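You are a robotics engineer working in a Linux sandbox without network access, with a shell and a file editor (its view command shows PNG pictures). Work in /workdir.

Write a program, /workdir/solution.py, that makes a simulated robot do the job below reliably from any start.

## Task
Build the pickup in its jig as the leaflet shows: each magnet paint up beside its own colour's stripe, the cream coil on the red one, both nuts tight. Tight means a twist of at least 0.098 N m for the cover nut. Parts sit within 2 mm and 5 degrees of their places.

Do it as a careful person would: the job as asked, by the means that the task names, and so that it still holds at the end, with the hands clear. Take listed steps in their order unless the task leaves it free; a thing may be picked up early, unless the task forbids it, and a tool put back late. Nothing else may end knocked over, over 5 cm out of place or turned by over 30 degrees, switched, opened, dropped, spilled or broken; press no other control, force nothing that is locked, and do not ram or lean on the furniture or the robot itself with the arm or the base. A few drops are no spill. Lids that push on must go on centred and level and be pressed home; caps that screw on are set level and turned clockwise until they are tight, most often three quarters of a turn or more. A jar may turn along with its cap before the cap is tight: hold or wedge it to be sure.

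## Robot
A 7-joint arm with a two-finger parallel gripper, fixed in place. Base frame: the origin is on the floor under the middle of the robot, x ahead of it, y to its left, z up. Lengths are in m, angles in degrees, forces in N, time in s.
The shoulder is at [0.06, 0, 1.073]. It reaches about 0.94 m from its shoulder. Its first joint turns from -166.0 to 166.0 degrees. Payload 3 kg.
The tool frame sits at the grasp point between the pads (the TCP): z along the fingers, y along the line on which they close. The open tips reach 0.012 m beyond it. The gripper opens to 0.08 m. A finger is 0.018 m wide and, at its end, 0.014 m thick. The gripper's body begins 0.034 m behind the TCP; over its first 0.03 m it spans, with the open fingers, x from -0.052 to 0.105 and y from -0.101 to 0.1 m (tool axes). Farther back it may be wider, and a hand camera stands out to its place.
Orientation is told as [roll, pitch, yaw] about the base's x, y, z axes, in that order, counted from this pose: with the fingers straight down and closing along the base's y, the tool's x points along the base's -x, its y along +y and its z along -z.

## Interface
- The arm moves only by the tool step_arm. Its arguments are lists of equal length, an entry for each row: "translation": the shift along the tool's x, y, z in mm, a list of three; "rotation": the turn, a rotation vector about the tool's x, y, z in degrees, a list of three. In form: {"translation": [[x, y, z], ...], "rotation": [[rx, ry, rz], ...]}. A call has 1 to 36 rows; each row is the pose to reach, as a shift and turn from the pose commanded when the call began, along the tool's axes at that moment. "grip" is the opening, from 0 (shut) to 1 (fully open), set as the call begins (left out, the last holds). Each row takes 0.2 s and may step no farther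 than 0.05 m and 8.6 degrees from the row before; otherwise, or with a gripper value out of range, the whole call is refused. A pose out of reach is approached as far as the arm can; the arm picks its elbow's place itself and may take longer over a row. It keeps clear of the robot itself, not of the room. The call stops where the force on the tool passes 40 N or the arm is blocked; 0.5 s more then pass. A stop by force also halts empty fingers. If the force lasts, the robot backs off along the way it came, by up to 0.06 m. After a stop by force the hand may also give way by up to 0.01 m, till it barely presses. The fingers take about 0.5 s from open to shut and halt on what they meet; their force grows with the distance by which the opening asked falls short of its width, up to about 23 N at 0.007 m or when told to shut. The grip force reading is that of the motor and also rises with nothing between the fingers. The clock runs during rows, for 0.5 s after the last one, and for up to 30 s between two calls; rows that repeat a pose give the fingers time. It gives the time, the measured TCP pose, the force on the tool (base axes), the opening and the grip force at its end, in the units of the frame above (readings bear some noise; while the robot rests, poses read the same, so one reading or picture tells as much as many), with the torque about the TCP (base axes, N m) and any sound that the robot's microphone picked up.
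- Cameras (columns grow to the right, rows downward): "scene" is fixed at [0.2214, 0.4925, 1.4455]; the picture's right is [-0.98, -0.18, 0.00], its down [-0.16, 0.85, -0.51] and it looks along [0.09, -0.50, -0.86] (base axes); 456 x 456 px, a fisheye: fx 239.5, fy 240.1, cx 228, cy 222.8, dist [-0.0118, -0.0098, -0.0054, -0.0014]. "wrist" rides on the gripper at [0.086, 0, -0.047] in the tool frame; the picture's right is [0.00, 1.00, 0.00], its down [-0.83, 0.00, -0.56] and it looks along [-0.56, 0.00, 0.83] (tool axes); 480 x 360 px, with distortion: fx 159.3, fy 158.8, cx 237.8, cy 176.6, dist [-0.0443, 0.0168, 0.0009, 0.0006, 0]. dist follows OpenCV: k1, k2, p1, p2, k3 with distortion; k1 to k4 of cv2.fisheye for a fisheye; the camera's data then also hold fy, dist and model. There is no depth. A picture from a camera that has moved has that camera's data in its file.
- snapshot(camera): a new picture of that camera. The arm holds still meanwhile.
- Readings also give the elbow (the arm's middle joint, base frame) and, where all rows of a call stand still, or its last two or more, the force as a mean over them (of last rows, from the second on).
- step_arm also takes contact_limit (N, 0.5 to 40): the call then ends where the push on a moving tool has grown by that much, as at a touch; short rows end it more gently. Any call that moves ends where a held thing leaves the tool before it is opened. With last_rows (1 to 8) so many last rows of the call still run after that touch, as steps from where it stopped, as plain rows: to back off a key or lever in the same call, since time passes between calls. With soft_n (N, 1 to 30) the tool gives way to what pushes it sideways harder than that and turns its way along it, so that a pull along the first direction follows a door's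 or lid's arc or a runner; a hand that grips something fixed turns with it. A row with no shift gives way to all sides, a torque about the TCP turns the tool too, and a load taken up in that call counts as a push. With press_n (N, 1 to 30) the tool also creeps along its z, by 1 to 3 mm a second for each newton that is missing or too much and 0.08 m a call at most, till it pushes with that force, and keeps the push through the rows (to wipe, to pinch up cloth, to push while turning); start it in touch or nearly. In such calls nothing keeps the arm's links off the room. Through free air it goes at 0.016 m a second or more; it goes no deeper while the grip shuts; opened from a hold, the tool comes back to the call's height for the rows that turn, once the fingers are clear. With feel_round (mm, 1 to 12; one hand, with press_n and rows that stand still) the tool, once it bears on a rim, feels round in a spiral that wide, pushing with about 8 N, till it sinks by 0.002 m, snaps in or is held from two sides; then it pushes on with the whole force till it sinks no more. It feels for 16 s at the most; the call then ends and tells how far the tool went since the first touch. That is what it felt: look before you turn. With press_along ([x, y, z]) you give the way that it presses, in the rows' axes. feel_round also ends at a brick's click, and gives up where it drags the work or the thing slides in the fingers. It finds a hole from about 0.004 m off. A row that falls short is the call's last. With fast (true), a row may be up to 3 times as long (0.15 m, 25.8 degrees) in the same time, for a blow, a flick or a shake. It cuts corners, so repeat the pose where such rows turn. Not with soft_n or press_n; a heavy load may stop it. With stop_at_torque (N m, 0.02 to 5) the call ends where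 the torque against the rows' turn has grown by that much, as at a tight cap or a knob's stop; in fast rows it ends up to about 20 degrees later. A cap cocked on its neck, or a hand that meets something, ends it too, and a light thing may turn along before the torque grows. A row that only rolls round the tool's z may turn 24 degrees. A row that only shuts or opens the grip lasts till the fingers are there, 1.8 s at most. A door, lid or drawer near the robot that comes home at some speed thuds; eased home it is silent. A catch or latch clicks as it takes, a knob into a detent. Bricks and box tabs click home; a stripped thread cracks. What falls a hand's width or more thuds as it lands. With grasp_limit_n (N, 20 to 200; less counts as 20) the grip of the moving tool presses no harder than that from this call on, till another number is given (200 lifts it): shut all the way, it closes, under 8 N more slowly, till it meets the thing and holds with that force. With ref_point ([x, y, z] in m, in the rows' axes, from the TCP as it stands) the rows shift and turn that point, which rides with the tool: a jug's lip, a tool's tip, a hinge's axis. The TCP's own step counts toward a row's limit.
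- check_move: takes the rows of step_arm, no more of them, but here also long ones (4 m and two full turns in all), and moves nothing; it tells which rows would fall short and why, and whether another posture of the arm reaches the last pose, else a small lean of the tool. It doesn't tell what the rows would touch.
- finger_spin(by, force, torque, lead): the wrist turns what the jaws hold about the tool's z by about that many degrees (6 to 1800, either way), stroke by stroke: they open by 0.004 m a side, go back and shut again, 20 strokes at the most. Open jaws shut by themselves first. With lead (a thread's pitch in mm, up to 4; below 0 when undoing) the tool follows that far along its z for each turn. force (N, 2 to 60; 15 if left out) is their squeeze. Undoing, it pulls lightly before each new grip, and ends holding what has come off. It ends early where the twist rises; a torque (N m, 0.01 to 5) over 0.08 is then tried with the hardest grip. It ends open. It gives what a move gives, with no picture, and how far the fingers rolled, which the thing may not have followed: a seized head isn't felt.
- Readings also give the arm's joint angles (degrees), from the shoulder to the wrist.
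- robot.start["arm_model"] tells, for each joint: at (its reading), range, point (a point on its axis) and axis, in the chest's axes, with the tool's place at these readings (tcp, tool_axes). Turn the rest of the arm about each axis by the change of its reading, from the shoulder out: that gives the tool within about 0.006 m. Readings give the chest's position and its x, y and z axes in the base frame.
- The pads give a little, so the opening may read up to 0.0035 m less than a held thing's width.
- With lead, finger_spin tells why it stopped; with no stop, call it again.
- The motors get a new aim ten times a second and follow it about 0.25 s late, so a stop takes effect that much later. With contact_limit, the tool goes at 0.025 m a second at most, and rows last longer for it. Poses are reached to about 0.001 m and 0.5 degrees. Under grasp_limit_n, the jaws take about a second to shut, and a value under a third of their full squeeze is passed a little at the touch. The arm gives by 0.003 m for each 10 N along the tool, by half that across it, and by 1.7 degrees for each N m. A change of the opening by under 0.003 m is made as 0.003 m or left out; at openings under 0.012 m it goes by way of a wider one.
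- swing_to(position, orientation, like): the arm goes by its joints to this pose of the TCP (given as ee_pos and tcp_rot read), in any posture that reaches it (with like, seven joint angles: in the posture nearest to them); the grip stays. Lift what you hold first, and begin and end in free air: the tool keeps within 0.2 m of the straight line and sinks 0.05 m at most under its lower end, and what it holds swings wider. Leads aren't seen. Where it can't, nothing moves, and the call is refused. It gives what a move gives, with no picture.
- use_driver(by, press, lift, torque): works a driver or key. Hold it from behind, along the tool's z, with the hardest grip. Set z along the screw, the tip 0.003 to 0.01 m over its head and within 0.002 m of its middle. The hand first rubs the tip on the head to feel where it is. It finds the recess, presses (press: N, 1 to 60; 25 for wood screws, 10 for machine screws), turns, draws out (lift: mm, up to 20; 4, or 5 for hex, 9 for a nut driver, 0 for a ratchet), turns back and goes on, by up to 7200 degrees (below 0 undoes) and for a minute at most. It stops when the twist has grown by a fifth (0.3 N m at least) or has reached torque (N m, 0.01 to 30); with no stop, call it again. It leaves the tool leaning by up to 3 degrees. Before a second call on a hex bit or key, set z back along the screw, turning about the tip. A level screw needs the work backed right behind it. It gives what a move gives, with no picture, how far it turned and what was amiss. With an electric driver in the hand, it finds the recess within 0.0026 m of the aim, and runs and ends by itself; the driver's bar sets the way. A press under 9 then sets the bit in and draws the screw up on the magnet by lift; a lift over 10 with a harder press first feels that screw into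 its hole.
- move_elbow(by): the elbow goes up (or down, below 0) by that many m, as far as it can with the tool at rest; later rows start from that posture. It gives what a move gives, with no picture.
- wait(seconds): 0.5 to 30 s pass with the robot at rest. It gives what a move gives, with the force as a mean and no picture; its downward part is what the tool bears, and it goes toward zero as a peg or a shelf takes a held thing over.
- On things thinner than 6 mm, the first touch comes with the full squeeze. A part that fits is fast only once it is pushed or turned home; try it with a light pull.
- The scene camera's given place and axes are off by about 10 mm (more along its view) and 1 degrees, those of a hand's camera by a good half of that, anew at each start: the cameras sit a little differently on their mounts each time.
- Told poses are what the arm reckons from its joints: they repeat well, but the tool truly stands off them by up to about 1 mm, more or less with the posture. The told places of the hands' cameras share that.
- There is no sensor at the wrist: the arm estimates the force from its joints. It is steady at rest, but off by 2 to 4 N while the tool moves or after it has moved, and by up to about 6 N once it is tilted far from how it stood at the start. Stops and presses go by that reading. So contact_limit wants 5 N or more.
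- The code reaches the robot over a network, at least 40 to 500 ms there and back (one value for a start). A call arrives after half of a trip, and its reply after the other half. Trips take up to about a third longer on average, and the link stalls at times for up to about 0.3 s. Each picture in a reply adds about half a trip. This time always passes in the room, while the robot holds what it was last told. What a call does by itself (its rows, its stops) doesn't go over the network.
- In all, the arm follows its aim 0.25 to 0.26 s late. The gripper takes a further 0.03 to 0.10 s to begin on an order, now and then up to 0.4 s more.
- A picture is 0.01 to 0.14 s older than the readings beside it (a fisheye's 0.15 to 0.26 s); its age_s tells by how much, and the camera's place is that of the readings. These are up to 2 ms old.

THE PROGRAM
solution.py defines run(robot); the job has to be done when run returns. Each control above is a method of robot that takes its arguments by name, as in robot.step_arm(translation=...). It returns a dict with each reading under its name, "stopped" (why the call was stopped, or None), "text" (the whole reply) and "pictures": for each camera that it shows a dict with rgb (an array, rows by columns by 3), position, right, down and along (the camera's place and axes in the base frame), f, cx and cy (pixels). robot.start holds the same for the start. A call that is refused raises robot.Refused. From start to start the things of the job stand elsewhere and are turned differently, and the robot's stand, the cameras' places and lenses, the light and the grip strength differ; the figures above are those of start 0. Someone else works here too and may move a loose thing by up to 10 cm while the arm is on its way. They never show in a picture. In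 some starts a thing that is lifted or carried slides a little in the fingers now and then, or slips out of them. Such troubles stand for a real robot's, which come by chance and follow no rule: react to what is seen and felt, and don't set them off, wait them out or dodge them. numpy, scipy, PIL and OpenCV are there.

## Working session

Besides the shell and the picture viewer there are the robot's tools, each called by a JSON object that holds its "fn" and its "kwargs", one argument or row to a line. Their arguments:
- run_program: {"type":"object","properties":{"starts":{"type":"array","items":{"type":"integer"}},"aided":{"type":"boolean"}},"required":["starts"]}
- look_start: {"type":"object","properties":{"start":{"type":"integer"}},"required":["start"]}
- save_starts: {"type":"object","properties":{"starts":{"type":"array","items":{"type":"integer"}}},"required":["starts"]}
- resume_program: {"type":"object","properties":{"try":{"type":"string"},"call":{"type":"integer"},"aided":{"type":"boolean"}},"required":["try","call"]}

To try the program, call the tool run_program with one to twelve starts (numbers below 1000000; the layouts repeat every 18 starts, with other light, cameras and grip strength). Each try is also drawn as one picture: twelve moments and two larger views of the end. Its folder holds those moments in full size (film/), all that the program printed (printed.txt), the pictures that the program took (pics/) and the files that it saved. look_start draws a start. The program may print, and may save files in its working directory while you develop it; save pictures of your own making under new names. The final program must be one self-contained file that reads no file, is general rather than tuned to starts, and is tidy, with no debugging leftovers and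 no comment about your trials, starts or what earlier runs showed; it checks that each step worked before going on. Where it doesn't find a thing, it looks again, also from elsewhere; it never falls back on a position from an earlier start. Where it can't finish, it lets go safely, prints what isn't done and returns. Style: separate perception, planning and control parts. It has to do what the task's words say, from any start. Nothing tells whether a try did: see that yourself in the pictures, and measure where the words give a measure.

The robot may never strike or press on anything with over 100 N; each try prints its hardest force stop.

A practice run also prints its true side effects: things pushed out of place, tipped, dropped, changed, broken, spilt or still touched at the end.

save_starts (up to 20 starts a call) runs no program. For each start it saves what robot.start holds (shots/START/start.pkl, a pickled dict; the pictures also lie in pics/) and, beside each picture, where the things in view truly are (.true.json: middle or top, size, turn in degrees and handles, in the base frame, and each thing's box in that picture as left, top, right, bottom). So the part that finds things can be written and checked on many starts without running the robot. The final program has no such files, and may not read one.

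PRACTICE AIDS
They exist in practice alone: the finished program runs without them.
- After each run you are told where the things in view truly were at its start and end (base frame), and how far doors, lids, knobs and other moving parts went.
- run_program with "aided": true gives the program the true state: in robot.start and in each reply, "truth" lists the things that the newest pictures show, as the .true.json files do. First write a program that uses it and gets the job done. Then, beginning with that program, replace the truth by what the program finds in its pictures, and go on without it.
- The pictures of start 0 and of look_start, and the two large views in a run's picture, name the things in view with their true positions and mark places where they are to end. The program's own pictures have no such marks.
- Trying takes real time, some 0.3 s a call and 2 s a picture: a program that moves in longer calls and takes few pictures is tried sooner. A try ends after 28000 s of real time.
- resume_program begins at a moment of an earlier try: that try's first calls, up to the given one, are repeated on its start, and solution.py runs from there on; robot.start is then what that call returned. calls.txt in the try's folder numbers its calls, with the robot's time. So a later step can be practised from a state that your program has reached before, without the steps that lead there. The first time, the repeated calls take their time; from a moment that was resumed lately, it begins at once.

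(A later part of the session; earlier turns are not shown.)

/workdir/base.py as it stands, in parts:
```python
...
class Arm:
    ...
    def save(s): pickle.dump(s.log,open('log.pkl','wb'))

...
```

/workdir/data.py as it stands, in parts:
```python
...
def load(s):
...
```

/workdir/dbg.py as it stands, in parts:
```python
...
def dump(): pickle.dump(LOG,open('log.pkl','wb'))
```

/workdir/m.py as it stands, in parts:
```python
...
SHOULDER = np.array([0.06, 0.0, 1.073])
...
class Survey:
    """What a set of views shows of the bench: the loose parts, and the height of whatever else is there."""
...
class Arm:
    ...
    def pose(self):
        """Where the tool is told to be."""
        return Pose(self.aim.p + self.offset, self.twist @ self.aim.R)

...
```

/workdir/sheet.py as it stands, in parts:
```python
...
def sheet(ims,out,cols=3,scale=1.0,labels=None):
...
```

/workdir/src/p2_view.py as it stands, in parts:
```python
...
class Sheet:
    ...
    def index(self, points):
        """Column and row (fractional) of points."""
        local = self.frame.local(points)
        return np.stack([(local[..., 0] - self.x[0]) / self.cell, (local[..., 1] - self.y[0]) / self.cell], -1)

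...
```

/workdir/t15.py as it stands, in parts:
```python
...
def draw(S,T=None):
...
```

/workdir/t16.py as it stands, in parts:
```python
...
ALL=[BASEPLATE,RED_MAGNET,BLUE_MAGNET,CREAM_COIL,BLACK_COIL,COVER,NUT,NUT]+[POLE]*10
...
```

```bash
cd /workdir; cat src/p3_edges.py src/p4_jig.py
```

```text
# ======================================================================================
# Perception: fitting outlines to pictures
# ======================================================================================

@dataclass
class Edges:
    """Points on a thing's edges, with the way each runs and how the tint on its left differs from its right."""
    points: np.ndarray
    along: np.ndarray
    contrast: np.ndarray

    def __add__(self, other):
        return Edges(*(np.vstack(pair) for pair in zip(vars(self).values(), vars(other).values())))

    def only(self, keep):
        return Edges(*(column[keep] for column in vars(self).values()))

    def turned_from(self, eye):
        """Which points of a counter-clockwise rim lie on the side that faces away from `eye`."""
        return (np.cross(self.along, UP) * (self.points - eye)).sum(1) > 0

    def far_side(self, eye):
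        return self.only(self.turned_from(eye))

    def near_side(self, eye):
        return self.only(~self.turned_from(eye))


BRIGHTER, DARKER = np.array([1.0, 0.0, 0.0]), np.array([-1.0, 0.0, 0.0])
REDDER, BLUER = np.array([0.0, 1.0, 0.0]), np.array([0.0, -0.7, 0.7])
WARMER, YELLOWER = -BLUER, np.array([0.0, 0.0, -1.0])
EITHER = np.zeros(3)


def stroke(corners, contrast, spacing=2.5, inset=1.2):
    """Edges along a chain of corners given in mm."""
    points, along = [], []
    for a, b in zip(np.array(corners[:-1], float), np.array(corners[1:], float)):
        length = np.linalg.norm(b - a)
        for s in np.linspace(inset, length - inset, max(2, round(length / spacing))):
            points.append((a + (b - a) * s / length) * MM)
            along.append((b - a) / length)
    return Edges(np.array(points), np.array(along), np.tile(contrast, (len(points), 1)))


def oblong(x, y, z, length, width, contrast):
    corners = [(x + i * length / 2, y + j * width / 2, z) for i, j in ((-1, -1), (1, -1), (1, 1), (-1, 1), (-1, -1))]
    return joined([stroke(corners[k:k + 2], contrast, spacing=min(3.0, (length, width)[k % 2] / 8)) for k in range(4)])


def ring(x, y, z, radius, contrast, count=24, arc=(0, 360)):
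    angle = np.radians(np.linspace(*arc, count, endpoint=False) + (arc[1] - arc[0]) / count / 2)
    points = np.c_[x + radius * np.cos(angle), y + radius * np.sin(angle), np.full(count, z)] * MM
    return Edges(points, np.c_[-np.sin(angle), np.cos(angle), 0 * angle], np.tile(contrast, (count, 1)))


def flanks(x, y, low, high, radius, eye, contrast):
    """The two sides of an upright cylinder, as seen from `eye`."""
    towards = eye / MM - (x, y, 0)
    spread = np.degrees(np.arccos(radius / max(np.hypot(*towards[:2]), radius)))
    right, left = (np.array([x, y, 0]) + radius * heading(bearing(towards) + way * spread) for way in (1, -1))
    return (stroke([right + low * UP, right + high * UP], contrast, spacing=1.5)
            + stroke([left + high * UP, left + low * UP], contrast, spacing=1.5))


def joined(edges):
    return sum(edges[1:], edges[0])


@dataclass
class Trace:
    """Where a picture shows a thing's edges: for each model point the pixel, the normal and a weight."""
    view: View
    points: np.ndarray
    pixels: np.ndarray
    normals: np.ndarray
    weights: np.ndarray

    def misfit(self, pose):
        return ((self.view.project(pose.at(self.points)) - self.pixels) * self.normals).sum(1)


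def trace_edges(view, edges, pose, reach):
    """Looks across each projected edge, `reach` pixels either way, for the step of the right kind."""
    edges = edges.only(view.sees(pose.at(edges.points)))
    if not len(edges.points):
        return Trace(view, edges.points, np.zeros((0, 2)), np.zeros((0, 2)), np.zeros(0))
    pixels = view.project(pose.at(edges.points))
    tangent = view.project(pose.at(edges.points + 1e-4 * edges.along)) - pixels
    tangent /= np.linalg.norm(tangent, axis=1, keepdims=True) + 1e-12
    normals = np.c_[tangent[:, 1], -tangent[:, 0]]
    steps = np.arange(-round(4 * reach) - 8, round(4 * reach) + 9) / 4
    across = pixels[:, None] + steps[:, None] * normals[:, None]
    profile = sum(view.sample(across + k * tangent[:, None]) for k in (-1, 0, 1)) / 3
    profile = ndimage.gaussian_filter1d(profile, 2.4, axis=1)
    slope = np.linalg.norm(np.gradient(profile, 0.25, axis=1), axis=2)
    change = (np.gradient(tint_of(profile), axis=1) * edges.contrast[:, None]).sum(2)
    crest = (slope >= np.roll(slope, 1, 1)) & (slope > np.roll(slope, -1, 1)) & (change >= 0) & (np.abs(steps) <= reach)
    merit = np.where(crest, slope * np.exp(-0.5 * (steps / reach) ** 2), 0.0)
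    row, best = np.arange(len(pixels)), np.clip(merit.argmax(1), 1, len(steps) - 2)
    before, peak, after = (slope[row, best + k] for k in (-1, 0, 1))
    offset = steps[best] + np.clip((before - after) / np.minimum(before - 2 * peak + after, -1e-6), -2, 2) / 8
    return Trace(view, edges.points, pixels + offset[:, None] * normals, normals,
                 np.where(merit.max(1) > 0, peak / (peak + 4.0), 0.0))


def nudged(pose, change):
    """The pose shifted (mm) and turned (degrees) along its own axes."""
    return pose @ Pose(np.array(change[:3]) * MM, Rotation.from_rotvec(change[3:], degrees=True).as_matrix())


LYING_FLAT = (20, 20, 0, 0, 0, 20)
ANY_WAY = (10, 10, 10, 10, 10, 10)


def fit_pose(views, outline, pose, freedom=LYING_FLAT, reaches=(3.0, 2.0, 1.5)):
    """Fits `outline(eye)` to the views; freedom is the doubt on each axis. Gives the pose and the share of edges met."""
    free = np.flatnonzero(freedom)
    doubt = np.array(freedom, float)[free]

    def posed(values):
        change = np.zeros(6)
        change[free] = values
        return nudged(pose, change)

    def traces(values, reach):
        now = posed(values)
        return [trace_edges(view, outline(now.local(view.camera.p)), now, reach) for view in views]

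    values = np.zeros(len(free))
    for reach in reaches:
        found = traces(values, reach)
        values = least_squares(
            lambda v: np.concatenate([t.misfit(posed(v)) * t.weights for t in found] + [0.5 * v / doubt]),
            values, loss="cauchy", f_scale=reach / 4, diff_step=None, max_nfev=25).x
    met = np.concatenate([(np.abs(t.misfit(posed(values))) < 0.8) & (t.weights > 0.25) for t in traces(values, 2.5)])
    return posed(values), float(met.sum() / max(len(met), 12))


# ======================================================================================
# Perception: the jig, and the hand camera's true mount
# ======================================================================================

JIG_Z = BENCH_Z + 12 * MM
JIG_STRIPES = oblong(0, -43, 0, 120, 10, REDDER) + oblong(0, 43, 0, 120, 10, BLUER)


def bench_frame(jig):
    """The jig's frame on the bench top, turned so that y points away from the robot."""
    return Pose.level(jig.p, jig.yaw + 180 * (jig.R[:, 1] @ (jig.p - SHOULDER) < 0)).at_height(BENCH_Z)


def spot_jig(view, sheet=None, yaws=range(0, 360, 5)):
    """Likely places [(score, pose)] of the jig: a pale plate between a red and a blue stripe."""
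    if sheet is None:
        middle = view.camera.p + 0.45 * view.camera.R[:, 2]
        sheet = Sheet(Pose.level([middle[0], middle[1], JIG_Z]), 0.6, 0.6, 4 * MM)
    colours, seen = sheet.lay(view)
    tint = tint_of(colours)
    light, red, blue = np.moveaxis(tint, -1, 0) * seen
    layers = dict(light=light, red=red, blue=blue - red, seen=seen)

    def score(mean):
        def over(layer, *box):
            return mean(layer, *box) / np.maximum(mean("seen", *box), 0.2)

        plate, near, far = (0, 0, 130, 44), (0, -43, 116, 7), (0, 43, 116, 7)
        ends = (over("red", -80, -43, 20, 7) + over("red", 80, -43, 20, 7)) / 2
        cues = [over("red", *near) - np.maximum(over("red", *plate), ends), over("blue", *far) - over("blue", *plate),
                over("light", *plate) - np.maximum(over("light", *far), over("light", *near)) + 0.2]
        shown = np.minimum.reduce([mean("seen", *box) for box in (plate, near, far)])
        return (0.7 * np.minimum.reduce(cues) + 0.3 * cues[0]) * ramp(shown, 0.3, 0.7)

    return sheet.search(layers, score, yaws, count=3, apart=0.1)


def calibrate(views, jig):
    """The mount correction and jig pose that explain all views, and the misfit left in pixels."""
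    traces = []
    for view in views:
        rough = spot_jig(view, Sheet(jig, 0.14, 0.1, 1.5 * MM), range(-6, 7, 2))[0][1]
        pose, met = fit_pose([view], lambda eye: JIG_STRIPES, rough, (10, 10, 10, 1, 1, 5), (7, 5, 3, 2))
        if met > 0.6:
            traces.append(trace_edges(view, JIG_STRIPES, pose, 1.5))
    if len(traces) < len(views) - 2:
        return np.zeros(7), jig, np.inf

    def unpack(values):
        return (np.r_[values[:3] * MM, np.radians(values[3:6]), values[6] * MM],
                nudged(jig.at_height(JIG_Z), np.r_[values[7:9], 0, 0, 0, values[9]]))

    def misfits(values):
        mount, pose = unpack(values)
        for view in views:
            view.remount(mount)
        return np.concatenate([trace.misfit(pose) * trace.weights for trace in traces] + [[1.5 * values[6]]])

    rough = least_squares(misfits, np.zeros(10), loss="soft_l1", f_scale=2.0).x
    values = least_squares(misfits, rough, loss="soft_l1", f_scale=0.4).x
    return *unpack(values), float(np.median(np.abs(misfits(values))))
```

```bash
cd /workdir; cat src/p5_parts.py src/p6_find.py
```

```text
# ======================================================================================
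# Perception: what the parts look like (mm, from the middle of each part's underside)
# ======================================================================================

STUD_XS = (-61.0, 61.0)
ROW_Y = 12.8
HOLE_XS = (-36, -18, 0, 18, 36)


def baseplate_outline(eye):
    rim = oblong(0, 0, 14.2, 100.6, 52.6, EITHER).far_side(eye)
    foot = oblong(0, 0, 0, 100.6, 52.6, EITHER).near_side(eye)
    edges = [rim.only((np.abs(rim.points[:, 0]) > 17 * MM) & (np.abs(rim.points[:, 1]) > 9 * MM)),
             foot.only(np.abs(foot.points[:, 1]) > 9 * MM)]
    for x in STUD_XS:
        edges += [flanks(x, 0, 10, 23.1, 4.4, eye, YELLOWER), ring(x, 0, 23.1, 4.4, YELLOWER).far_side(eye)]
    return joined(edges)


def magnet_outline(paint):
    return lambda eye: oblong(0, 0, 6.1, 94.0, 19.4, paint)


def coil_corners(shade):
    """The top flange's corners; the end towards +x is the rounder one."""
    return joined([ring(x * (47.65 - radius), y * (11.2 - radius), 14.2, radius, shade, 6,
                        bearing((x, y)) + np.array([-25, 25]))
                   for x, radius in ((-1, 5.0), (1, 9.6)) for y in (-1, 1)])


def coil_outline(shade):
    def outline(eye):
        top = oblong(0, 0, 14.2, 95.3, 22.4, shade)
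        top = top.only((np.abs(top.points[:, 0]) < 37 * MM) | (np.abs(top.points[:, 1]) < 3 * MM))
        holes = [ring(x, 0, 14.2, 4.95, DARKER) for x in HOLE_XS]
        return joined([top if shade is BRIGHTER else top.far_side(eye)] + holes)
    return outline


def cover_outline(eye):
    sides = oblong(0, 0, 16.6, 105.1, 57.6, DARKER).far_side(eye) + oblong(0, 0, 0, 105.1, 57.6, DARKER).near_side(eye)
    holes = [ring(x, y, 16.6, 5.57, DARKER, 16) for x in HOLE_XS for y in (-ROW_Y, ROW_Y)]
    holes += [ring(x, 0, 16.6, 2.6, EITHER, 12) for x in STUD_XS]
    return joined([sides.only(np.abs(sides.points[:, 1]) > 17 * MM)] + holes)


def nut_outline(eye):
    return ring(0, 0, 11, 7.5, BRIGHTER + YELLOWER, 32) + ring(0, 0, 11, 2.2, DARKER, 12)


def pole_outline(eye):
    return ring(0, 0, 20, 4.6, WARMER, 32)


def lying_pole_outline(eye):
    return oblong(0, 0, 7.5, 20, 7.2, WARMER)


def rest_outline(eye):
    return oblong(0, 0, 5, 120, 96, WARMER).far_side(eye) + oblong(0, 0, 0, 120, 96, WARMER).near_side(eye)


def holder_outline(eye):
    return joined([ring(k * 33, y, 16, 5.3, DARKER, 12) for k in range(-2, 3) for y in (-18, 18)])


def bar(material, length, width):
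    """Pattern of a bar: terms (weight, material, x, y, length, width)."""
    return [(1, material, 0, 0, length - 3, width - 3)] + [
        term for side in (-1, 1) for term in ((-0.3, material, 0, side * (width / 2 + 5), length, 4),
                                              (-0.2, material, side * (length / 2 + 5), 0, 4, width))]


def spot(material, diameter):
    """Pattern of a disc."""
    return [(1.45, material, 0, 0, 0.7 * diameter, 0.7 * diameter), (-1.5, material, 0, 0, 2 * diameter, 2 * diameter)]


@dataclass(frozen=True, eq=False)
class Kind:
    name: str
    size: tuple
    outline: object = None
    pattern: list = ()
    face: float = 15     # the height at which the pattern shows
    blocks: list = ()    # (x, y, length, width, top), where the plain box of `size` is too coarse

    @property
    def round(self):
        return self.size[0] == self.size[1]

    @property
    def small(self):
        return self.size[0] <= 20


BASEPLATE = Kind("baseplate", (136, 52.6, 36), baseplate_outline,
                 bar("pale", 101, 53) + [(0.4, "brass", x, 0, 10, 10) for x in STUD_XS], 8,
                 [(0, 0, 101, 53, 14.5), (-59.5, 0, 17, 16, 36), (59.5, 0, 17, 16, 36)])
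RED_MAGNET = Kind("red magnet", (96, 22, 6), magnet_outline(REDDER), bar("red", 94, 20), 6)
BLUE_MAGNET = Kind("blue magnet", (96, 22, 6), magnet_outline(BLUER), bar("blue", 94, 20), 6)
MAGNETS = (RED_MAGNET, BLUE_MAGNET)
CREAM_COIL = Kind("cream coil", (96, 22.4, 14), coil_outline(BRIGHTER),
                  bar("pale", 96, 23) + [(-0.1, "pale", x, 0, 5, 5) for x in HOLE_XS] + [(0.3, "pale", 0, 0, 90, 20)])
BLACK_COIL = Kind("black coil", (96, 22.4, 14), coil_outline(DARKER), bar("dark", 96, 23))
COVER = Kind("cover", (142, 57.6, 16.6), cover_outline, [(1, "dark", 0, 0, 101, 54)] + [
    (weight, "dark", side * x, side * y, length, width) for side in (-1, 1)
    for weight, x, y, length, width in ((-0.3, 0, 35, 105, 4), (0.1, 62, 0, 12, 12))], 15,
             [(0, 0, 106, 58, 16.6), (0, 0, 142, 26, 16.6)])
REST = Kind("magnet rest", (120, 96, 14), rest_outline, bar("wood or paint", 120, 96), 8,
            [(0, 0, 120, 96, 5), (-29, 0, 8, 96, 14), (29, 0, 8, 96, 14)])
HOLDER = Kind("pole holder", (170, 76, 16), holder_outline, bar("wood", 170, 76))
JIG = Kind("jig", (186, 100, 12), blocks=[(0, 0, 186, 100, 12), (0, 0, 150, 66, 17)])
NUT = Kind("nut", (15, 15, 11), nut_outline, spot("brass", 15), 11)
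POLE = Kind("pole piece", (9.5, 9.5, 20), pole_outline, face=20)
LYING_POLE = Kind("lying pole piece", (20, 9.5, 9.5), lying_pole_outline, bar("steel", 20, 9), 8)


@dataclass(eq=False)
class Thing:
    kind: Kind
    pose: Pose
    belief: float = 1.0

    def covers(self, sheet, margin=0.0):
        """For each block of the thing, the cells under it and the height of its top."""
        length, width, height = self.kind.size
        return [(sheet.covered(self.pose @ Pose.level([x * MM, y * MM, 0]), along + 2 * margin, across + 2 * margin),
                 self.pose.p[2] + top * MM)
                for x, y, along, across, top in self.kind.blocks or [(0, 0, length, width, height)]]

    def footprint(self, sheet, margin=0.0):
        return np.any([cells for cells, _ in self.covers(sheet, margin)], 0)


def footprints(things, sheet, margin=0.0):
    return np.any([sheet.blank()] + [thing.footprint(sheet, margin) for thing in things], 0)


# ======================================================================================
# Perception: finding the parts on the bench
# ======================================================================================

def materials_of(tint):
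    """How much each cell looks like each material, from its tint relative to the bare bench."""
    light, red, blue = np.moveaxis(tint, -1, 0)
    warm = red - blue
    grey = ramp(warm, 0.15, 0.3) * ramp(-warm, -1.0, -0.8)
    layers = {
        "pale": grey * ramp(light, -0.35, 0.05),
        "dark": grey * ramp(-light, 0.0, 0.3),
        "steel": grey * ramp(light, -0.55, -0.25),
        "wood": ramp(warm, 0.7, 0.9) * ramp(-red, -1.1, -0.8),
        "brass": ramp(-blue, 0.5, 0.7) * ramp(-red, -0.9, -0.7),
        "red": ramp(red, 0.8, 1.2),
        "blue": ramp(-warm, 0.35, 0.65),
    }
    layers["wood or paint"] = np.minimum(ramp(warm, 0.6, 0.8) + layers["blue"], 1.0)
    return layers


class Mosaic:
    """Several views laid on one sheet; at the right height (mm over the bench) they agree on what lies there."""

    def __init__(self, views, sheet):
        self.views, self.sheet = views, sheet
        self.ranges = np.array([np.linalg.norm(sheet.points - view.camera.p, axis=-1) for view in views], np.float32)
        self.materials, self.clear = cache(self.materials), cache(self.clear)

    def tints(self, height):
        for view in self.views:
            colours, seen = self.sheet.lay(view, BENCH_Z + height * MM)
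            yield tint_of(colours) - view.bench_tint, seen

    def materials(self, height, voters=5):
        """What the nearest views agree on."""
        tints, seen = map(np.array, zip(*self.tints(height)))
        nearest = np.argsort(np.where(seen, self.ranges, np.inf), 0)
        turns = np.arange(voters)[:, None, None] % np.maximum(seen.sum(0), 1)
        votes = np.take_along_axis(tints, np.take_along_axis(nearest, turns, 0)[..., None], 0)
        return materials_of(np.sort(votes, 0)[voters // 2] * seen.any(0)[..., None])

    def clear(self, height):
        """The cells through which some view shows the bare bench."""
        bare = np.any([seen & (ranges < 0.45) & (np.abs(cv2.blur(tint[..., 1] - tint[..., 2], (3, 3))) < 0.15)
                       for (tint, seen), ranges in zip(self.tints(height), self.ranges)], 0)
        return self.sheet.opened(bare, 4 * MM)

    def rings(self, height, radius):
        """For each cell, how well the edges round it follow a circle, whatever their contrast."""
        cell = self.sheet.cell / MM
        grain, total = 0.0, 0.05
        for (tint, seen), ranges in zip(self.tints(height), self.ranges):
            smooth = cv2.GaussianBlur(tint * np.float32([1, 2.5, 2.5]), (0, 0), 0.7 / cell)
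            down, across = np.gradient(smooth, cell, axis=(0, 1))
            slope, weight = across + 1j * down, seen * (0.15 / ranges) ** 3
            grain = grain + weight * (slope ** 2).sum(2) / ((np.abs(slope) ** 2).sum(2) + 0.025 ** 2)
            total = total + weight
        steps = np.arange(-int((radius + 2) / cell), int((radius + 2) / cell) + 1) * cell
        around = steps + 1j * steps[:, None]
        band = np.exp(-0.5 * ((np.abs(around) - radius) / 0.6) ** 2)
        kernel = band / band.sum() * np.exp(2j * np.angle(around))
        return sum(cv2.filter2D(part(grain / total), -1, part(kernel)) for part in (np.real, np.imag))

    def find(self, kind, support, allowed=True, count=1):
        """The likeliest things of a kind that stand `support` mm over the bench, on the allowed cells."""
        height, level = support + kind.face, BENCH_Z + support * MM
        if kind is POLE:
            return [Thing(kind, Pose.level(self.sheet.points[spot]).at_height(level), 3 * score)
                    for score, spot in self.sheet.peaks(self.rings(height, 4.6) * allowed, count, 9 * MM)]
        shown = allowed & ~self.clear(height) if kind.small else allowed
        placements = self.sheet.search(
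            {material: self.materials(height)[material] * shown for _, material, *_ in kind.pattern},
            lambda mean: sum(weight * mean(*term) for weight, *term in kind.pattern),
            [0] if kind.round else range(0, 180, 10 if kind.small else 6), count, apart=0.9 * kind.size[1] * MM)
        things = []
        for score, pose in placements:
            face = pose.at_height(BENCH_Z + height * MM).p
            views = sorted((view for view in self.views if view.sees(face)),
                           key=lambda view: np.linalg.norm(view.camera.p - face))[:4]
            if score > 0.3 and views:
                pose, met = fit_pose(views, kind.outline, pose.at_height(level),
                                     (3, 3, 0, 0, 0, 0 if kind.round else 6), (3.5, 2.5, 1.5))
                things.append(Thing(kind, pose, score + met))
        return things


class Survey:
    """What a set of views shows of the bench: the loose parts, and the height of whatever else is there."""

    CREDIBLE = 1.15
    TALLEST = 0.27
    CARDS_FROM, CARD_SLOPE = 0.14, 1.4    # behind this line stand the leaflets, leaning back

    def __init__(self, views, jig, built, wanted):
        self.sheet = Sheet(bench_frame(jig), 0.51, 0.30, 1.5 * MM)
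        self.mosaic = Mosaic(views, self.sheet)
        self.front = int(np.median(np.argmax(self.mosaic.clear(0), 0)))
        self.things = [Thing(JIG, jig.at_height(BENCH_Z)), *built]
        for kind in (HOLDER, COVER, BASEPLATE, CREAM_COIL, BLACK_COIL, *MAGNETS):
            if kind in wanted or kind is HOLDER:
                self.find_large(kind)
        self.find_rest()
        self.ground = self.measure_ground()
        self.find_small([NUT], wanted.count(NUT))
        self.find_small([POLE, LYING_POLE], wanted.count(POLE))

    def of_kind(self, *kinds):
        return [thing for thing in self.things if thing.kind in kinds]

    def keep(self, found, count):
        """Adds the most credible finds, of which no two share a spot."""
        kept = []
        for thing in sorted(found, key=lambda thing: -thing.belief):
            if thing.belief > 0.8 and all(flat_distance(thing.pose.p, other.pose.p) > 9 * MM for other in kept):
                kept.append(thing)
        self.things += kept[:count+2*(count>1)]

    def find_large(self, kind):
        allowed = ~footprints(self.things, self.sheet)
        supports = (0, REST.size[2]) if kind in MAGNETS else (0,)
        self.keep([thing for support in supports for thing in self.mosaic.find(kind, support, allowed)], 1)

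    def find_rest(self):
        """The rest lies squarely under the magnets while both are on it; they hide much of it then."""
        raised = [magnet.pose for magnet in self.of_kind(*MAGNETS) if magnet.pose.p[2] > BENCH_Z]
        allowed = ~footprints([thing for thing in self.things if thing.kind not in MAGNETS], self.sheet)
        if len(raised) == 2:
            middle = Pose((raised[0].p + raised[1].p) / 2, raised[0].R).at_height(BENCH_Z)
            self.things.append(Thing(REST, middle))
        else:
            self.keep(self.mosaic.find(REST, 0, allowed), 1)

    def find_small(self, kinds, count):
        """Small parts may be on the bench, on the jig, or on or in the holder."""
        if not count:
            return
        open_ground = self.sheet.shrunk(self.ground == BENCH_Z, 6 * MM) & (self.mosaic.ranges.min(0) < 0.29)
        places = [(self.mosaic, 0, open_ground & ~footprints(self.things, self.sheet, 1.0))]
        for base in self.of_kind(JIG, HOLDER):
            length, width, height = base.kind.size
            sheet = Sheet(base.pose, (length + 30) * MM / 2, (width + 30) * MM / 2, MM)
            mosaic = Mosaic(self.mosaic.views, sheet)
            allowed = base.footprint(sheet, 2.0) & ~footprints([t for t in self.things if t is not base], sheet)
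            places += [(mosaic, support, allowed) for support in ((10, height) if base.kind is HOLDER else (height,))]
        self.keep([thing for kind in kinds for mosaic, support, allowed in places
                   if kind.round or support == 0
                   for thing in mosaic.find(kind, support, allowed, count + 2 if kind.round else 4)], count)

    def measure_ground(self):
        """Heights of all that is bigger than a nut and no known part, carved out by the lines of sight."""
        bulk = ~self.mosaic.clear(0) & ~footprints(self.things, self.sheet, 6.0)
        bulk[:self.front + 6] = False
        bulk = standing = self.sheet.opened(bulk, 14 * MM)
        heights = np.zeros(bulk.shape)
        for height in (20, 40, 60, 90, 130):
            heights[standing] = height * MM
            standing = standing & ~self.mosaic.clear(height)
        heights[standing] = self.TALLEST
        cards = np.minimum(self.CARD_SLOPE * self.sheet.cell * np.cumsum(bulk, 0), self.TALLEST) * bulk
        heights = np.where(self.sheet.y[:, None] > self.CARDS_FROM, cards, heights)
        heights[:self.front] = -BENCH_Z
        return BENCH_Z + heights
```

```bash
cd /workdir; for f in src/p7_arm.py src/x_find.py src/x_survey.py src/x_unhook.py src/x_phys.py src/x_nut.py src/x_t.py dbg.py data.py bld.sh mk.sh t16.py t14.py t15.py; do echo "=== $f"; cat $f; done
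```

```text
=== src/p7_arm.py
# ======================================================================================
# Control: the arm
# ======================================================================================

class Arm:
    """Moves the tool through poses given in the frame that the hand camera's readings define."""

    def __init__(self, robot):
        self.robot = robot
        self.reply = robot.start
        self.mount = np.zeros(7)
        self.aim = self.reading()
        self.view = View(robot.start["pictures"]["wrist"])
        self.offset = self.view.tool.p - self.aim.p
        self.twist = np.eye(3)

    def reading(self):
        return Pose(np.array(self.reply["ee_pos"], float), turn("xyz", self.reply["tcp_rot"]) @ FINGERS_DOWN)

    @property
    def pose(self):
        """Where the tool is told to be."""
        return Pose(self.aim.p + self.offset, self.twist @ self.aim.R)

    @property
    def gap(self):
        return self.reply["finger_gap"]

    def look(self):
        picture = self.robot.snapshot(camera="wrist")["pictures"]["wrist"]
        self.view = View(picture, self.mount, self.gap)
        return self.view

    def follow(self, poses, **options):
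        """Runs one row for each pose; False if the arm stopped on the way or fell short."""
        for first in range(0, len(poses), 36):
            aims = [Pose(pose.p - self.offset, self.twist.T @ pose.R) for pose in poses[first:first + 36]]
            rows = [self.aim.inverse() @ aim for aim in aims]
            self.reply = self.robot.step_arm(
                translation=[(row.p / MM).tolist() for row in rows],
                rotation=[Rotation.from_matrix(row.R).as_rotvec(degrees=True).tolist() for row in rows], **options)
            reached = self.reading()
            if self.reply["stopped"] or np.linalg.norm(reached.p - aims[-1].p) > 12 * MM:
                self.aim = reached
                return False
            self.aim = aims[-1]
        return True

    @staticmethod
    def line(start, end, step=0.03, turn_step=7.0):
        swing = Rotation.from_matrix(start.R.T @ end.R).as_rotvec()
        count = int(np.ceil(max(np.linalg.norm(end.p - start.p) / step, start.angle_to(end) / turn_step, 1e-6)))
        return [Pose(start.p + (end.p - start.p) * k / count, start.R @ Rotation.from_rotvec(swing * k / count).as_matrix())
                for k in range(1, count + 1)]

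    def move(self, target, step=0.03, **options):
        return self.follow(self.line(self.pose, target, step), **options)
=== src/x_find.py

def find_jig(arm, robot):
    guesses = sorted(spot_jig(arm.view) + spot_jig(View(robot.start["pictures"]["scene"])), key=lambda g: -g[0])
    arm.move(arm.pose.at_height(max(1.05, arm.pose.p[2])))
    for score, guess in guesses:
        yaw = bearing(guess.p - SHOULDER)
        if flat_distance(guess.p, SHOULDER) > 0.85: continue
        arm.move(Pose.tool(guess.p - 0.1 * heading(yaw), yaw).at_height(1.05))
        score, jig = spot_jig(arm.look())[0]
        jig, met = fit_pose([arm.view], lambda eye: JIG_STRIPES, jig, (10, 10, 0, 0, 0, 5), (5, 3, 2))
        print('guess', guess.p, score, met, jig.p, jig.yaw)
        if score + met > 1.05 and met > 0.5:
            return jig

=== src/x_survey.py

def find_jig(arm, robot):
    guesses = sorted(spot_jig(arm.view) + spot_jig(View(robot.start["pictures"]["scene"])), key=lambda g: -g[0])
    arm.move(arm.pose.at_height(max(1.05, arm.pose.p[2])))
    for score, guess in guesses:
        yaw = bearing(guess.p - SHOULDER)
        if flat_distance(guess.p, SHOULDER) > 0.85: continue
        arm.move(Pose.tool(guess.p - 0.1 * heading(yaw), yaw).at_height(1.05))
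        score, jig = spot_jig(arm.look())[0]
        jig, met = fit_pose([arm.view], lambda eye: JIG_STRIPES, jig, (10, 10, 0, 0, 0, 5), (5, 3, 2))
        print('guess', guess.p, score, met, jig.p, jig.yaw)
        if score + met > 1.05 and met > 0.5:
            return jig

def run(robot):
    np.set_printoptions(suppress=True, precision=4, linewidth=200)
    robot = Tap(robot); arm = Arm(robot)
    robot.tag = 'find'
    jig = find_jig(arm, robot)
    bench = jig if jig.R[:, 1] @ (jig.p - SHOULDER) > 0 else jig @ Pose.level([0, 0, 0], 180)
    ahead = bench.yaw + 90
    views = []
    robot.tag = 'cal'
    for forward, height, spin, lean in ((0, 0.14, 0, 0), (0.05, 0.085, 0, 22), (0.03, 0.06, 0, 0), (-0.005, 0.085, 0, -22), (0.05, 0.065, -90, 0), (0.02, 0.1, -45, 0), (0.02, 0.1, 45, 0), (0.05, 0.065, 90, 0)):
        t = Pose.tool(jig.p + forward * heading(ahead + spin) + height * UP, ahead + spin, lean)
        arm.follow(arm.line(arm.pose, t) + [t]); views.append(arm.look())
    arm.mount, jig, misfit = calibrate(views, jig)
    print('mount', arm.mount[:3] * 1000, np.degrees(arm.mount[3:]), 'jig', jig.p, jig.yaw, misfit)
    bench = jig if jig.R[:, 1] @ (jig.p - SHOULDER) > 0 else jig @ Pose.level([0, 0, 0], 180)
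    arm.move(Pose.tool(jig.p + 0.14 * UP, ahead))
    robot.tag = 'survey'
    for k, x in enumerate((0.25, 0.06, -0.14, -0.34)):
        for y in (-0.15, -0.01, 0.12)[::1 if k % 2 else -1]:
            p = bench.at([x, y, 0.145]); r = flat_distance(p, SHOULDER)
            if r > 0.78: p[:2] = SHOULDER[:2] + (p[:2] - SHOULDER[:2]) * 0.78 / r
            if not arm.move(Pose.tool(p, ahead)): print('stopped', arm.reply['stopped'], p)
            arm.look()
    LOG[0]['mount'] = arm.mount; LOG[0]['jig'] = (jig.p, jig.yaw)
    dump()
=== src/x_unhook.py

def brief(r): return ' | '.join(l for l in r['text'].split('\n') if not l.startswith(('chest','ft_','wrist_t','grip_','finger_','truth')))[:300]
def pose_at(model, joints):
    pose = Pose(np.array(model["tcp"], float), np.array(model["tool_axes"], float).T)
    for at, point, axis, angle in reversed(list(zip(model["at"], model["point"], model["axis"], joints))):
        spin = Rotation.from_rotvec(np.array(axis) / np.linalg.norm(axis) * (angle - at), degrees=True).as_matrix()
        pose = Pose(np.array(point) - spin @ point, spin) @ pose
    return pose.lifted(SHOULDER[2])
def run(robot):
    np.set_printoptions(suppress=True, precision=4, linewidth=200)
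    model = robot.start['arm_model']
    q = np.array(robot.start['joint angles'], float)
    def sw(q):
        p = pose_at(model, q)
        try:
            r = robot.swing_to(position=p.p.tolist(), orientation=Rotation.from_matrix(p.R @ FINGERS_DOWN).as_euler('xyz', degrees=True).tolist(), like=list(map(float, q))); print(q, brief(r))
        except robot.Refused as e: print(q, p.p, e)
    opened = q.copy(); opened[3] = 50
    upright = np.array([q[0], -10, 0, 50, 0, 90, 0.]); upright[0] = 45
    front = np.array([45, 0, 0, 120, 0, 60, 0.])
    for a, b in ((q, opened), (opened, upright), (upright, front)):
        for k in (1, 2, 3): sw(a + (b - a) * k / 3)
=== src/x_phys.py
KIND={'baseplate':BASEPLATE,'red magnet':RED_MAGNET,'blue magnet':BLUE_MAGNET,'cream coil':CREAM_COIL,'black coil':BLACK_COIL,'pickup cover':COVER,'magnet rest':REST,'pole holder':HOLDER,'cover nut':NUT,'pole piece':POLE}
def truth_pose(t): return Pose.level([*t['centre'][:2],round(t['foot_top_z'][0],3)],t['yaw'])
def brief(r): return f"stop={r['stopped']} F={r['ft_force']} gap={r['finger_gap']} gf={r['grip_force']} snd={[l for l in r['text'].split(chr(10)) if 'sound' in l.lower() or 'heard' in l.lower()]}"
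def wrist_turn(tool): return wrap(tool.yaw - bearing(tool.p - SHOULDER) - 45) + 45
def travel(arm,target,z):
    a=arm.pose.at_height(max(z,arm.pose.p[2])); b=target.at_height(max(z,target.p[2]))
    spin=wrist_turn(b)-wrist_turn(a)+wrap(bearing(b.p-SHOULDER)-bearing(a.p-SHOULDER))
    mid=Pose((a.p+b.p)/2,turn('z',spin/2)@a.R)
    ok=arm.follow(arm.line(arm.pose,a)+arm.line(a,mid)+arm.line(mid,b)+arm.line(b,target)+[target])
    if not ok: print('travel',brief(arm.reply))
def setgap(arm,mm): arm.follow([arm.pose]*3,grip=mm/80)
def settle(arm,target,n=3):
    for k in range(n):
        arm.follow(arm.line(arm.pose,target)+[target]); v=arm.look()
        e=v.tool.p-target.p; r=Rotation.from_matrix(v.tool.R@target.R.T).as_rotvec(degrees=True)
        print('  settle',(e*1000).round(2),r.round(2))
        arm.offset=arm.offset+0.5*e
        if np.hypot(*e[:2])<0.3*MM: break
        arm.follow([target.lifted(0.004)])
    return v
def show(robot,names):
    for t in LOG[-1]['truth'] or []:
        if t['name'] in names and flat_distance(t['centre'],JIGP.p)<0.09: print('    truth',t['name'],(JIGP.local(t['centre'])*1000).round(1),round(wrap(t['yaw']-JIGP.yaw)),t['tilt'],t['foot_top_z'])
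def pick(arm,kind,pose,x,tip,opening,yaw=None):
    if yaw is None:
        yaw=min((pose.yaw,pose.yaw+180),key=lambda y:abs(wrist_turn(Pose.tool(pose.p,y))-20))
    g=lambda p:Pose.tool(p.at([x*MM,0,tip*MM+TIP]),yaw+(wrap(p.yaw-pose.yaw) if kind not in (POLE,NUT) else 0))
    up=(kind.size[2]-tip+14)*MM
    travel(arm,g(pose).lifted(up+0.02).shifted(0.05*heading(yaw)),0.82); setgap(arm,80); v1=arm.look()
    arm.follow(arm.line(arm.pose,g(pose).lifted(up))+[g(pose).lifted(up)]); v2=arm.look()
    fr=LYING_FLAT if kind not in (POLE,NUT) else (10,10,0,0,0,0)
    p,met=fit_pose([v1,v2],kind.outline,pose,fr)
    print(kind.name,'fit',((p.p-pose.p)*1000).round(1),round(wrap(p.yaw-pose.yaw),1),round(met,2))
    setgap(arm,opening)
    arm.move(g(p),step=0.005,contact_limit=8); 
    if arm.reply['stopped']: print(' down',brief(arm.reply))
    setgap(arm,0); print(' grip',brief(arm.reply))
    v=arm.look(); held=v.tool.inverse()@p
    arm.move(arm.pose.lifted(0.04),step=0.01); print(' lift',brief(arm.reply))
    return held
def place(arm,kind,held,goal,above,opening,stop=0.0):
    t=goal@held.inverse()
    travel(arm,t.lifted(above*MM),t.p[2]+0.045)
    v=arm.look()
    if kind not in (POLE,NUT):
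        p,met=fit_pose([v],kind.outline,v.tool@held,(3,0.3,3,0.5,3,0.5)); h2=v.tool.inverse()@p; d=held.inverse()@h2
        print(' in hand',(d.p*1000).round(2),Rotation.from_matrix(d.R).as_rotvec(degrees=True).round(2),round(met,2))
    settle(arm,t.lifted(above*MM))
    arm.move(t.lifted(stop*MM),step=0.002,contact_limit=7); print(' set',brief(arm.reply)); v=arm.look(); print('  short by',((v.tool.p-t.p)*1000).round(1))
    if opening is None: return
    setgap(arm,opening); print(' open',brief(arm.reply))
    arm.move(arm.pose.lifted(0.035),step=0.01); setgap(arm,80); arm.look(); show(None,[k for k,v in KIND.items() if v is kind])
def run(robot):
    global JIGP
    np.set_printoptions(suppress=True, precision=4, linewidth=200)
    robot = Tap(robot); arm = Arm(robot)
    try:
        robot.tag = 'find'
        jig = find_jig(arm, robot)
        ahead = jig.yaw + 90
        views = []
        robot.tag = 'cal'
        for forward, height, spin, lean in ((0, 0.14, 0, 0), (0.05, 0.085, 0, 22), (0.03, 0.06, 0, 0), (-0.005, 0.085, 0, -22), (0.05, 0.065, -90, 0), (0.02, 0.1, -45, 0), (0.02, 0.1, 45, 0), (0.05, 0.065, 90, 0)):
            t = Pose.tool(jig.p + forward * heading(ahead + spin) + height * UP, ahead + spin, lean)
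            arm.follow(arm.line(arm.pose, t) + [t]); views.append(arm.look())
        arm.mount, jig, misfit = calibrate(views, jig); JIGP=jig
        print('jig',jig.p,jig.yaw,misfit)
        T=[]
        for p in LOG:
            for t in p['truth'] or []:
                if not any(t['name']==u['name'] and t['centre']==u['centre'] for u in T): T.append(t)
        get=lambda n:[truth_pose(t) for t in T if t['name']==n and t['tilt']<5]
        at=lambda x,y,z,yaw=0:jig@Pose.level(np.array([x,y,z])*MM,yaw)
        def flip(goal,held): return min((goal,goal@Pose.level([0,0,0],180)),key=lambda g:abs(wrist_turn(g@held.inverse())-45))
        poles=get('pole piece'); print(len(poles),'poles')
        robot.tag='job'
        for i,p in enumerate(poles):
            if p.p[2]>0.75:
                h=pick(arm,POLE,p,0,13,24,ahead); poles[i]=Pose(at(40,-180,-12).p,p.R); place(arm,POLE,h,poles[i],10,24,-0.5)
        h=pick(arm,BASEPLATE,get('baseplate')[0],26,7,68); place(arm,BASEPLATE,h,flip(at(0,0,0),h),9,64,-0.5)
        v=arm.look(); tray,met=fit_pose([v],baseplate_outline,at(0,0,0)); print('tray',jig.local(tray.p)*1000,tray.yaw-jig.yaw,met)
        at=lambda x,y,z,yaw=0:tray@Pose.level(np.array([x,y,z])*MM,yaw)
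        h=pick(arm,BLUE_MAGNET,get('blue magnet')[0],0,1.5,32); place(arm,BLUE_MAGNET,h,flip(at(0,ROW_Y,2),h),18,28,-0.5)
        h=pick(arm,RED_MAGNET,get('red magnet')[0],0,2.5,32); place(arm,RED_MAGNET,h,flip(at(0,-ROW_Y,2),h),18,28,4.3)
        h=pick(arm,BLACK_COIL,get('black coil')[0],0,7,34); place(arm,BLACK_COIL,h,flip(at(0,ROW_Y,8),h),12,28,-0.5)
        h=pick(arm,CREAM_COIL,get('cream coil')[0],0,10.5,34); place(arm,CREAM_COIL,h,flip(at(0,-ROW_Y,8),h),18,28,4.3)
        poles=sorted(poles,key=lambda p:flat_distance(p.p,SHOULDER))
        for k,p in enumerate(poles[:3]):
            h=pick(arm,POLE,p,0,13,24,ahead)
            goal=at(HOLE_XS[k],ROW_Y,8); t=Pose.tool(goal.p,tray.yaw+180*(abs(wrist_turn(Pose.tool(goal.p,tray.yaw))-45)>90))
            place(arm,POLE,h,Pose(goal.p,t.R@h.R),23,15,8)
        h=pick(arm,COVER,get('pickup cover')[0],0,7,72); place(arm,COVER,h,flip(at(0,0,9.4),h),18,68,-2)
    finally: dump()
=== src/x_nut.py
def run(robot):
    global JIGP
    np.set_printoptions(suppress=True, precision=4, linewidth=200)
    robot = Tap(robot); arm = Arm(robot)
    arm.mount=MOUNT; JIGP=jig=Pose.level([0.4242,0.4735,0.7525],-44.5)
    try:
        v=arm.look(); cover,met=fit_pose([v],cover_outline,jig.lifted(0.009),(3,3,1,0,0,3)); print('cover',jig.local(cover.p)*1000,cover.yaw,met)
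        for c,x in (([0.703,0.417,0.74],61),([0.742,0.382,0.74],-61)):
            h=pick(arm,NUT,Pose.level(c),0,4,28,45)
            goal=cover@Pose.level([x*MM,0,16.6*MM]); t=Pose.tool(goal.p,jig.yaw+90)
            place(arm,NUT,h,Pose(goal.p,t.R@h.R),16,None,0)
            for k in range(4):
                r=robot.finger_spin(by=720,force=15,torque=0.13,lead=0.7); arm.reply=r; arm.aim=arm.reading()
                print(r['text'].split('joint angles')[0][:900].replace('\n',' | ')); print([l for l in r['text'].split('\n')][-3:])
                v=arm.look(); print('tool z',v.tool.p[2]); show(None,['cover nut'])
                if 'twist' in r['text'] or r['stopped']: break
            arm.move(arm.pose.lifted(0.04)); setgap(arm,80); arm.look(); show(None,['cover nut'])
    finally: dump()
=== src/x_t.py
def check(arm,robot,poses):
    aims=[Pose(p.p-arm.offset,p.R) for p in poses]; rows=[arm.aim.inverse()@a for a in aims]
    return robot.check_move(translation=[(r.p/MM).tolist() for r in rows],rotation=[Rotation.from_matrix(r.R).as_rotvec(degrees=True).tolist() for r in rows])
def run(robot):
    global JIGP
    np.set_printoptions(suppress=True, precision=4, linewidth=200)
    robot = Tap(robot); arm = Arm(robot)
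    arm.mount=MOUNT; JIGP=jig=Pose.level([0.4242,0.4735,0.7525],-44.5)
    try:
        t=Pose.tool([0.3808,0.5163,0.7937],45.5)
        setgap(arm,26); travel(arm,t,0.82)
        for tq in (0.13,0.16,0.2,0.25,0.32,0.4,0.6):
            r=robot.finger_spin(by=120,force=15,torque=tq,lead=0.7); arm.reply=r; arm.aim=arm.reading()
            print(tq,r['text'].split('\n')[-3:],r['stopped'],[k for k in r if k not in robot.start]); arm.look(); show(None,['cover nut'])
        arm.move(arm.pose.lifted(0.05))
        rest=Pose.level([0.302,0.640,0.74],-43)
        g=Pose.tool(rest.at([0.029,0,0.008+TIP]),47)
        travel(arm,g.lifted(0.03),0.83); setgap(arm,24); arm.move(g,step=0.005,contact_limit=8); setgap(arm,0); print(brief(arm.reply))
        arm.move(g.shifted(0.02*heading(47)),step=0.004,contact_limit=15); print(brief(arm.reply)); arm.look(); print([t for t in LOG[-1]['truth'] if 'rest' in t['name']])
        setgap(arm,24); arm.move(arm.pose.lifted(0.1))
        for x in (-0.3,-0.15,0.07,0.25):
            for yaw,lean in ((0,68),(180,-62)):
                top=Pose.tool(jig.at([x,-0.205,0.12]),45.5+yaw)
                travel(arm,top,0.87)
                end=Pose.tool(jig.at([x,-0.205,0.005]),45.5+yaw,lean)
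                r=check(arm,robot,arm.line(top,end.at_height(0.83),0.05,8)+arm.line(end.at_height(0.83),end))
                print(x,yaw,lean,round(flat_distance(end.p,SHOULDER),2),r['text'][:330].replace('\n',' | '),[k for k in r])
    finally: dump()
=== dbg.py
import pickle
LOG=[]
class Tap:
    """Development wrapper: keeps every picture with the truth."""
    def __init__(s,robot): s.r=robot; s.start=robot.start; s.Refused=robot.Refused; s.last=robot.start; s.n=0; s.tag=''
    def __getattr__(s,name):
        f=getattr(s.r,name)
        def g(**kw):
            r=f(**kw)
            if name!='check_move': s.n+=1
            if name=='snapshot':
                p=dict(r['pictures'][kw['camera']]); p.update(tag=s.tag,truth=r.get('truth'),gap=s.last['finger_gap'],ee_pos=s.last['ee_pos'],tcp_rot=s.last['tcp_rot'],call=s.n); LOG.append(p)
            elif 'ee_pos' in r: s.last=r
            return r
        return g
def dump(): pickle.dump(LOG,open('log.pkl','wb'))
=== data.py
import pickle,glob,os
import numpy as np
from m import *
np.set_printoptions(suppress=True,precision=4,linewidth=200)
def path(s):
    return sorted(p for p in glob.glob(f'runs/0*_start{s}/log.pkl') if int(p.split('/')[1][:3]) in (9,10))[-1]
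STARTS=[s for s in range(18) if s!=12]
def load(s):
    L=pickle.load(open(path(s),'rb'))
    mount,jp,jy=pickle.load(open('cal.pkl','rb'))[s]; jig=Pose.level(jp,jy)
    views={}
    truth=[]
    for p in L:
        views.setdefault(p['tag'],[]).append(View(p,mount,p['gap']))
        for t in p['truth'] or []:
            if not any(t['name']==u['name'] and t['centre']==u['centre'] for u in truth): truth.append(t)
    return jig,views,truth
=== bld.sh
#!/bin/sh
cd /workdir; sh mk.sh; cat m.py dbg.py "$@" > solution.py
=== mk.sh
#!/bin/sh
cd /workdir; cat src/p[0-9]_*.py > m.py
=== t16.py
from t14 import *
ALL=[BASEPLATE,RED_MAGNET,BLUE_MAGNET,CREAM_COIL,BLACK_COIL,COVER,NUT,NUT]+[POLE]*10
if __name__=='__main__':
  for s in STARTS[int(sys.argv[1])::2]:
    t0=time.time(); jig,V,T=load(s); S=Survey(V['survey']+[V['cal'][i] for i in (0,4,7)],jig,[],ALL)
    def e(t):
        c=[u for u in T if u['name']==NAME[t.kind] and (u['tilt']>45)==(t.kind is LYING_POLE) and abs(u['foot_top_z'][0]-t.pose.p[2])<0.003]
        return min([flat_distance(u['centre'],t.pose.p)*1000 for u in c]+[99])
    th=S.things[1:]
    tr=[t for t in th if e(t)<5]; fa=[t for t in th if e(t)>=5]
    f=lambda t:f"{t.kind.name[:4]}@{(t.pose.p[2]-BENCH_Z)*1000:.0f}:{t.belief:.2f}"
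    print(s,len(tr),'/20',*[f(t) for t in sorted(tr,key=lambda t:t.belief)[:3]],'| up',*[f(t) for t in tr if t.kind.small and t.pose.p[2]>0.745],'| F',*[f(t)+str((jig.local(t.pose.p)[:2]*1000).round()) for t in fa],'%.0fs'%(time.time()-t0),flush=True)
=== t14.py
from data import *
import sys,time
NAME={BASEPLATE:'baseplate',RED_MAGNET:'red magnet',BLUE_MAGNET:'blue magnet',CREAM_COIL:'cream coil',BLACK_COIL:'black coil',COVER:'pickup cover',REST:'magnet rest',HOLDER:'pole holder',NUT:'cover nut',POLE:'pole piece',LYING_POLE:'pole piece'}
def err(th,T):
    c=[t for t in T if t['name']==NAME[th.kind] and (t['tilt']>45)==(th.kind is LYING_POLE)]
    if not c: return 99,0
    t=min(c,key=lambda t:flat_distance(t['centre'],th.pose.p))
    return flat_distance(t['centre'],th.pose.p)*1000,0 if th.kind.round else wrap(t['yaw']-th.pose.yaw,180)
if __name__=='__main__':
  for s in STARTS[int(sys.argv[1])::2]:
    t0=time.time(); jig,V,T=load(s)
    sh=Sheet((jig@Pose.level([-0.05,-0.02,0])).at_height(BENCH_Z),0.47,0.27,1.5*MM); M=Mosaic(V['survey'],sh)
    ok=~Thing(JIG,jig.at_height(BENCH_Z)).footprint(sh,2)
    o=[]
    for k,z in ((HOLDER,0),(REST,0),(COVER,0),(BASEPLATE,0),(CREAM_COIL,0),(BLACK_COIL,0),(RED_MAGNET,14),(BLUE_MAGNET,14)):
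        c=M.find(k,BENCH_Z+z*MM,ok,2)
        o.append(k.name[:5]+' '+'/'.join('%.1f,%.1f(%.0f)'%(*t.belief,min(99,err(t,T)[0])) for t in c))
    print(s,' '.join(o),'%.0fs'%(time.time()-t0),flush=True)
=== t15.py
from t14 import *
def draw(S,T=None):
    sh=S.sheet; acc=0;W=0
    for v,r in zip(S.mosaic.views,S.mosaic.ranges):
        c,seen=sh.lay(v,0.745); w=seen*(0.2/r)**10; acc=acc+c*w[...,None];W=W+w
    im=np.clip(acc/(W[...,None]+1e-12),0,255).astype(np.uint8).copy()
    h=S.ground-BENCH_Z
    col=cv2.applyColorMap(np.clip(h/0.15*255,0,255).astype(np.uint8),cv2.COLORMAP_JET)[...,::-1]
    im[h>0]=(0.6*im+0.4*col)[h>0]; im[h<0]//=2
    for t in S.things:
        cs,_=cv2.findContours(t.footprint(sh,1).astype(np.uint8),cv2.RETR_LIST,cv2.CHAIN_APPROX_NONE); cv2.drawContours(im,cs,-1,(255,0,255) if t.kind is LYING_POLE else (0,255,0),1)
    return im[::-1]
if __name__=='__main__':
    for s in STARTS[int(sys.argv[1])::2]:
        t0=time.time(); jig,V,T=load(s); S=Survey(V['survey'],jig,None)
        print(s,round(S.sheet.y[S.front]-0.03,3),round(time.time()-t0),end=' | ')
        np.save(f'v/s{s}.npy',draw(S))
```

View /workdir/start0/pics/000_scene.png

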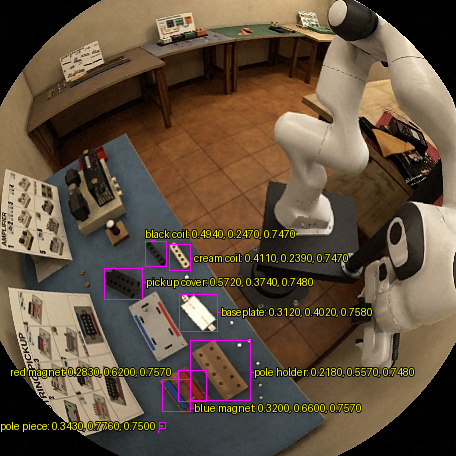

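```bash
cd /workdir; sh mk.sh; cat > t20.py <<'E'
from t15 import *
from t16 import ALL
for s in STARTS[int(sys.argv[1])::2]:
    jig,V,T=load(s); S=Survey(V['survey']+[V['cal'][i] for i in (0,4,7)],jig,[],ALL)
    im=draw(S).copy()
    c,r=S.sheet.index(SHOULDER); cv2.circle(im,(int(c),im.shape[0]-int(r)),int(0.78/S.sheet.cell),(255,255,0),1)
    cv2.putText(im,str(s),(5,20),0,0.7,(255,255,255),2)
    np.save(f'v/s{s}.npy',im)
    pickle.dump((S.ground,[(t.kind.name,t.pose.p,t.pose.R,t.belief) for t in S.things],S.front),open(f'v/S{s}.pkl','wb'))
E
(python3 t20.py 0 & python3 t20.py 1; wait); python3 - <<'E'
import numpy as np
from PIL import Image
S=[s for s in range(18) if s!=12]
for k in range(3):
    ims=[np.load(f'/workdir/v/s{s}.npy') for s in S[6*k:6*k+6]]
    while len(ims)<6: ims.append(ims[0]*0)
    Image.fromarray(np.vstack([np.hstack(ims[i:i+2]) for i in (0,2,4)])).save(f'/workdir/v/all{k}.png')
E
```

```text
(no output)
```

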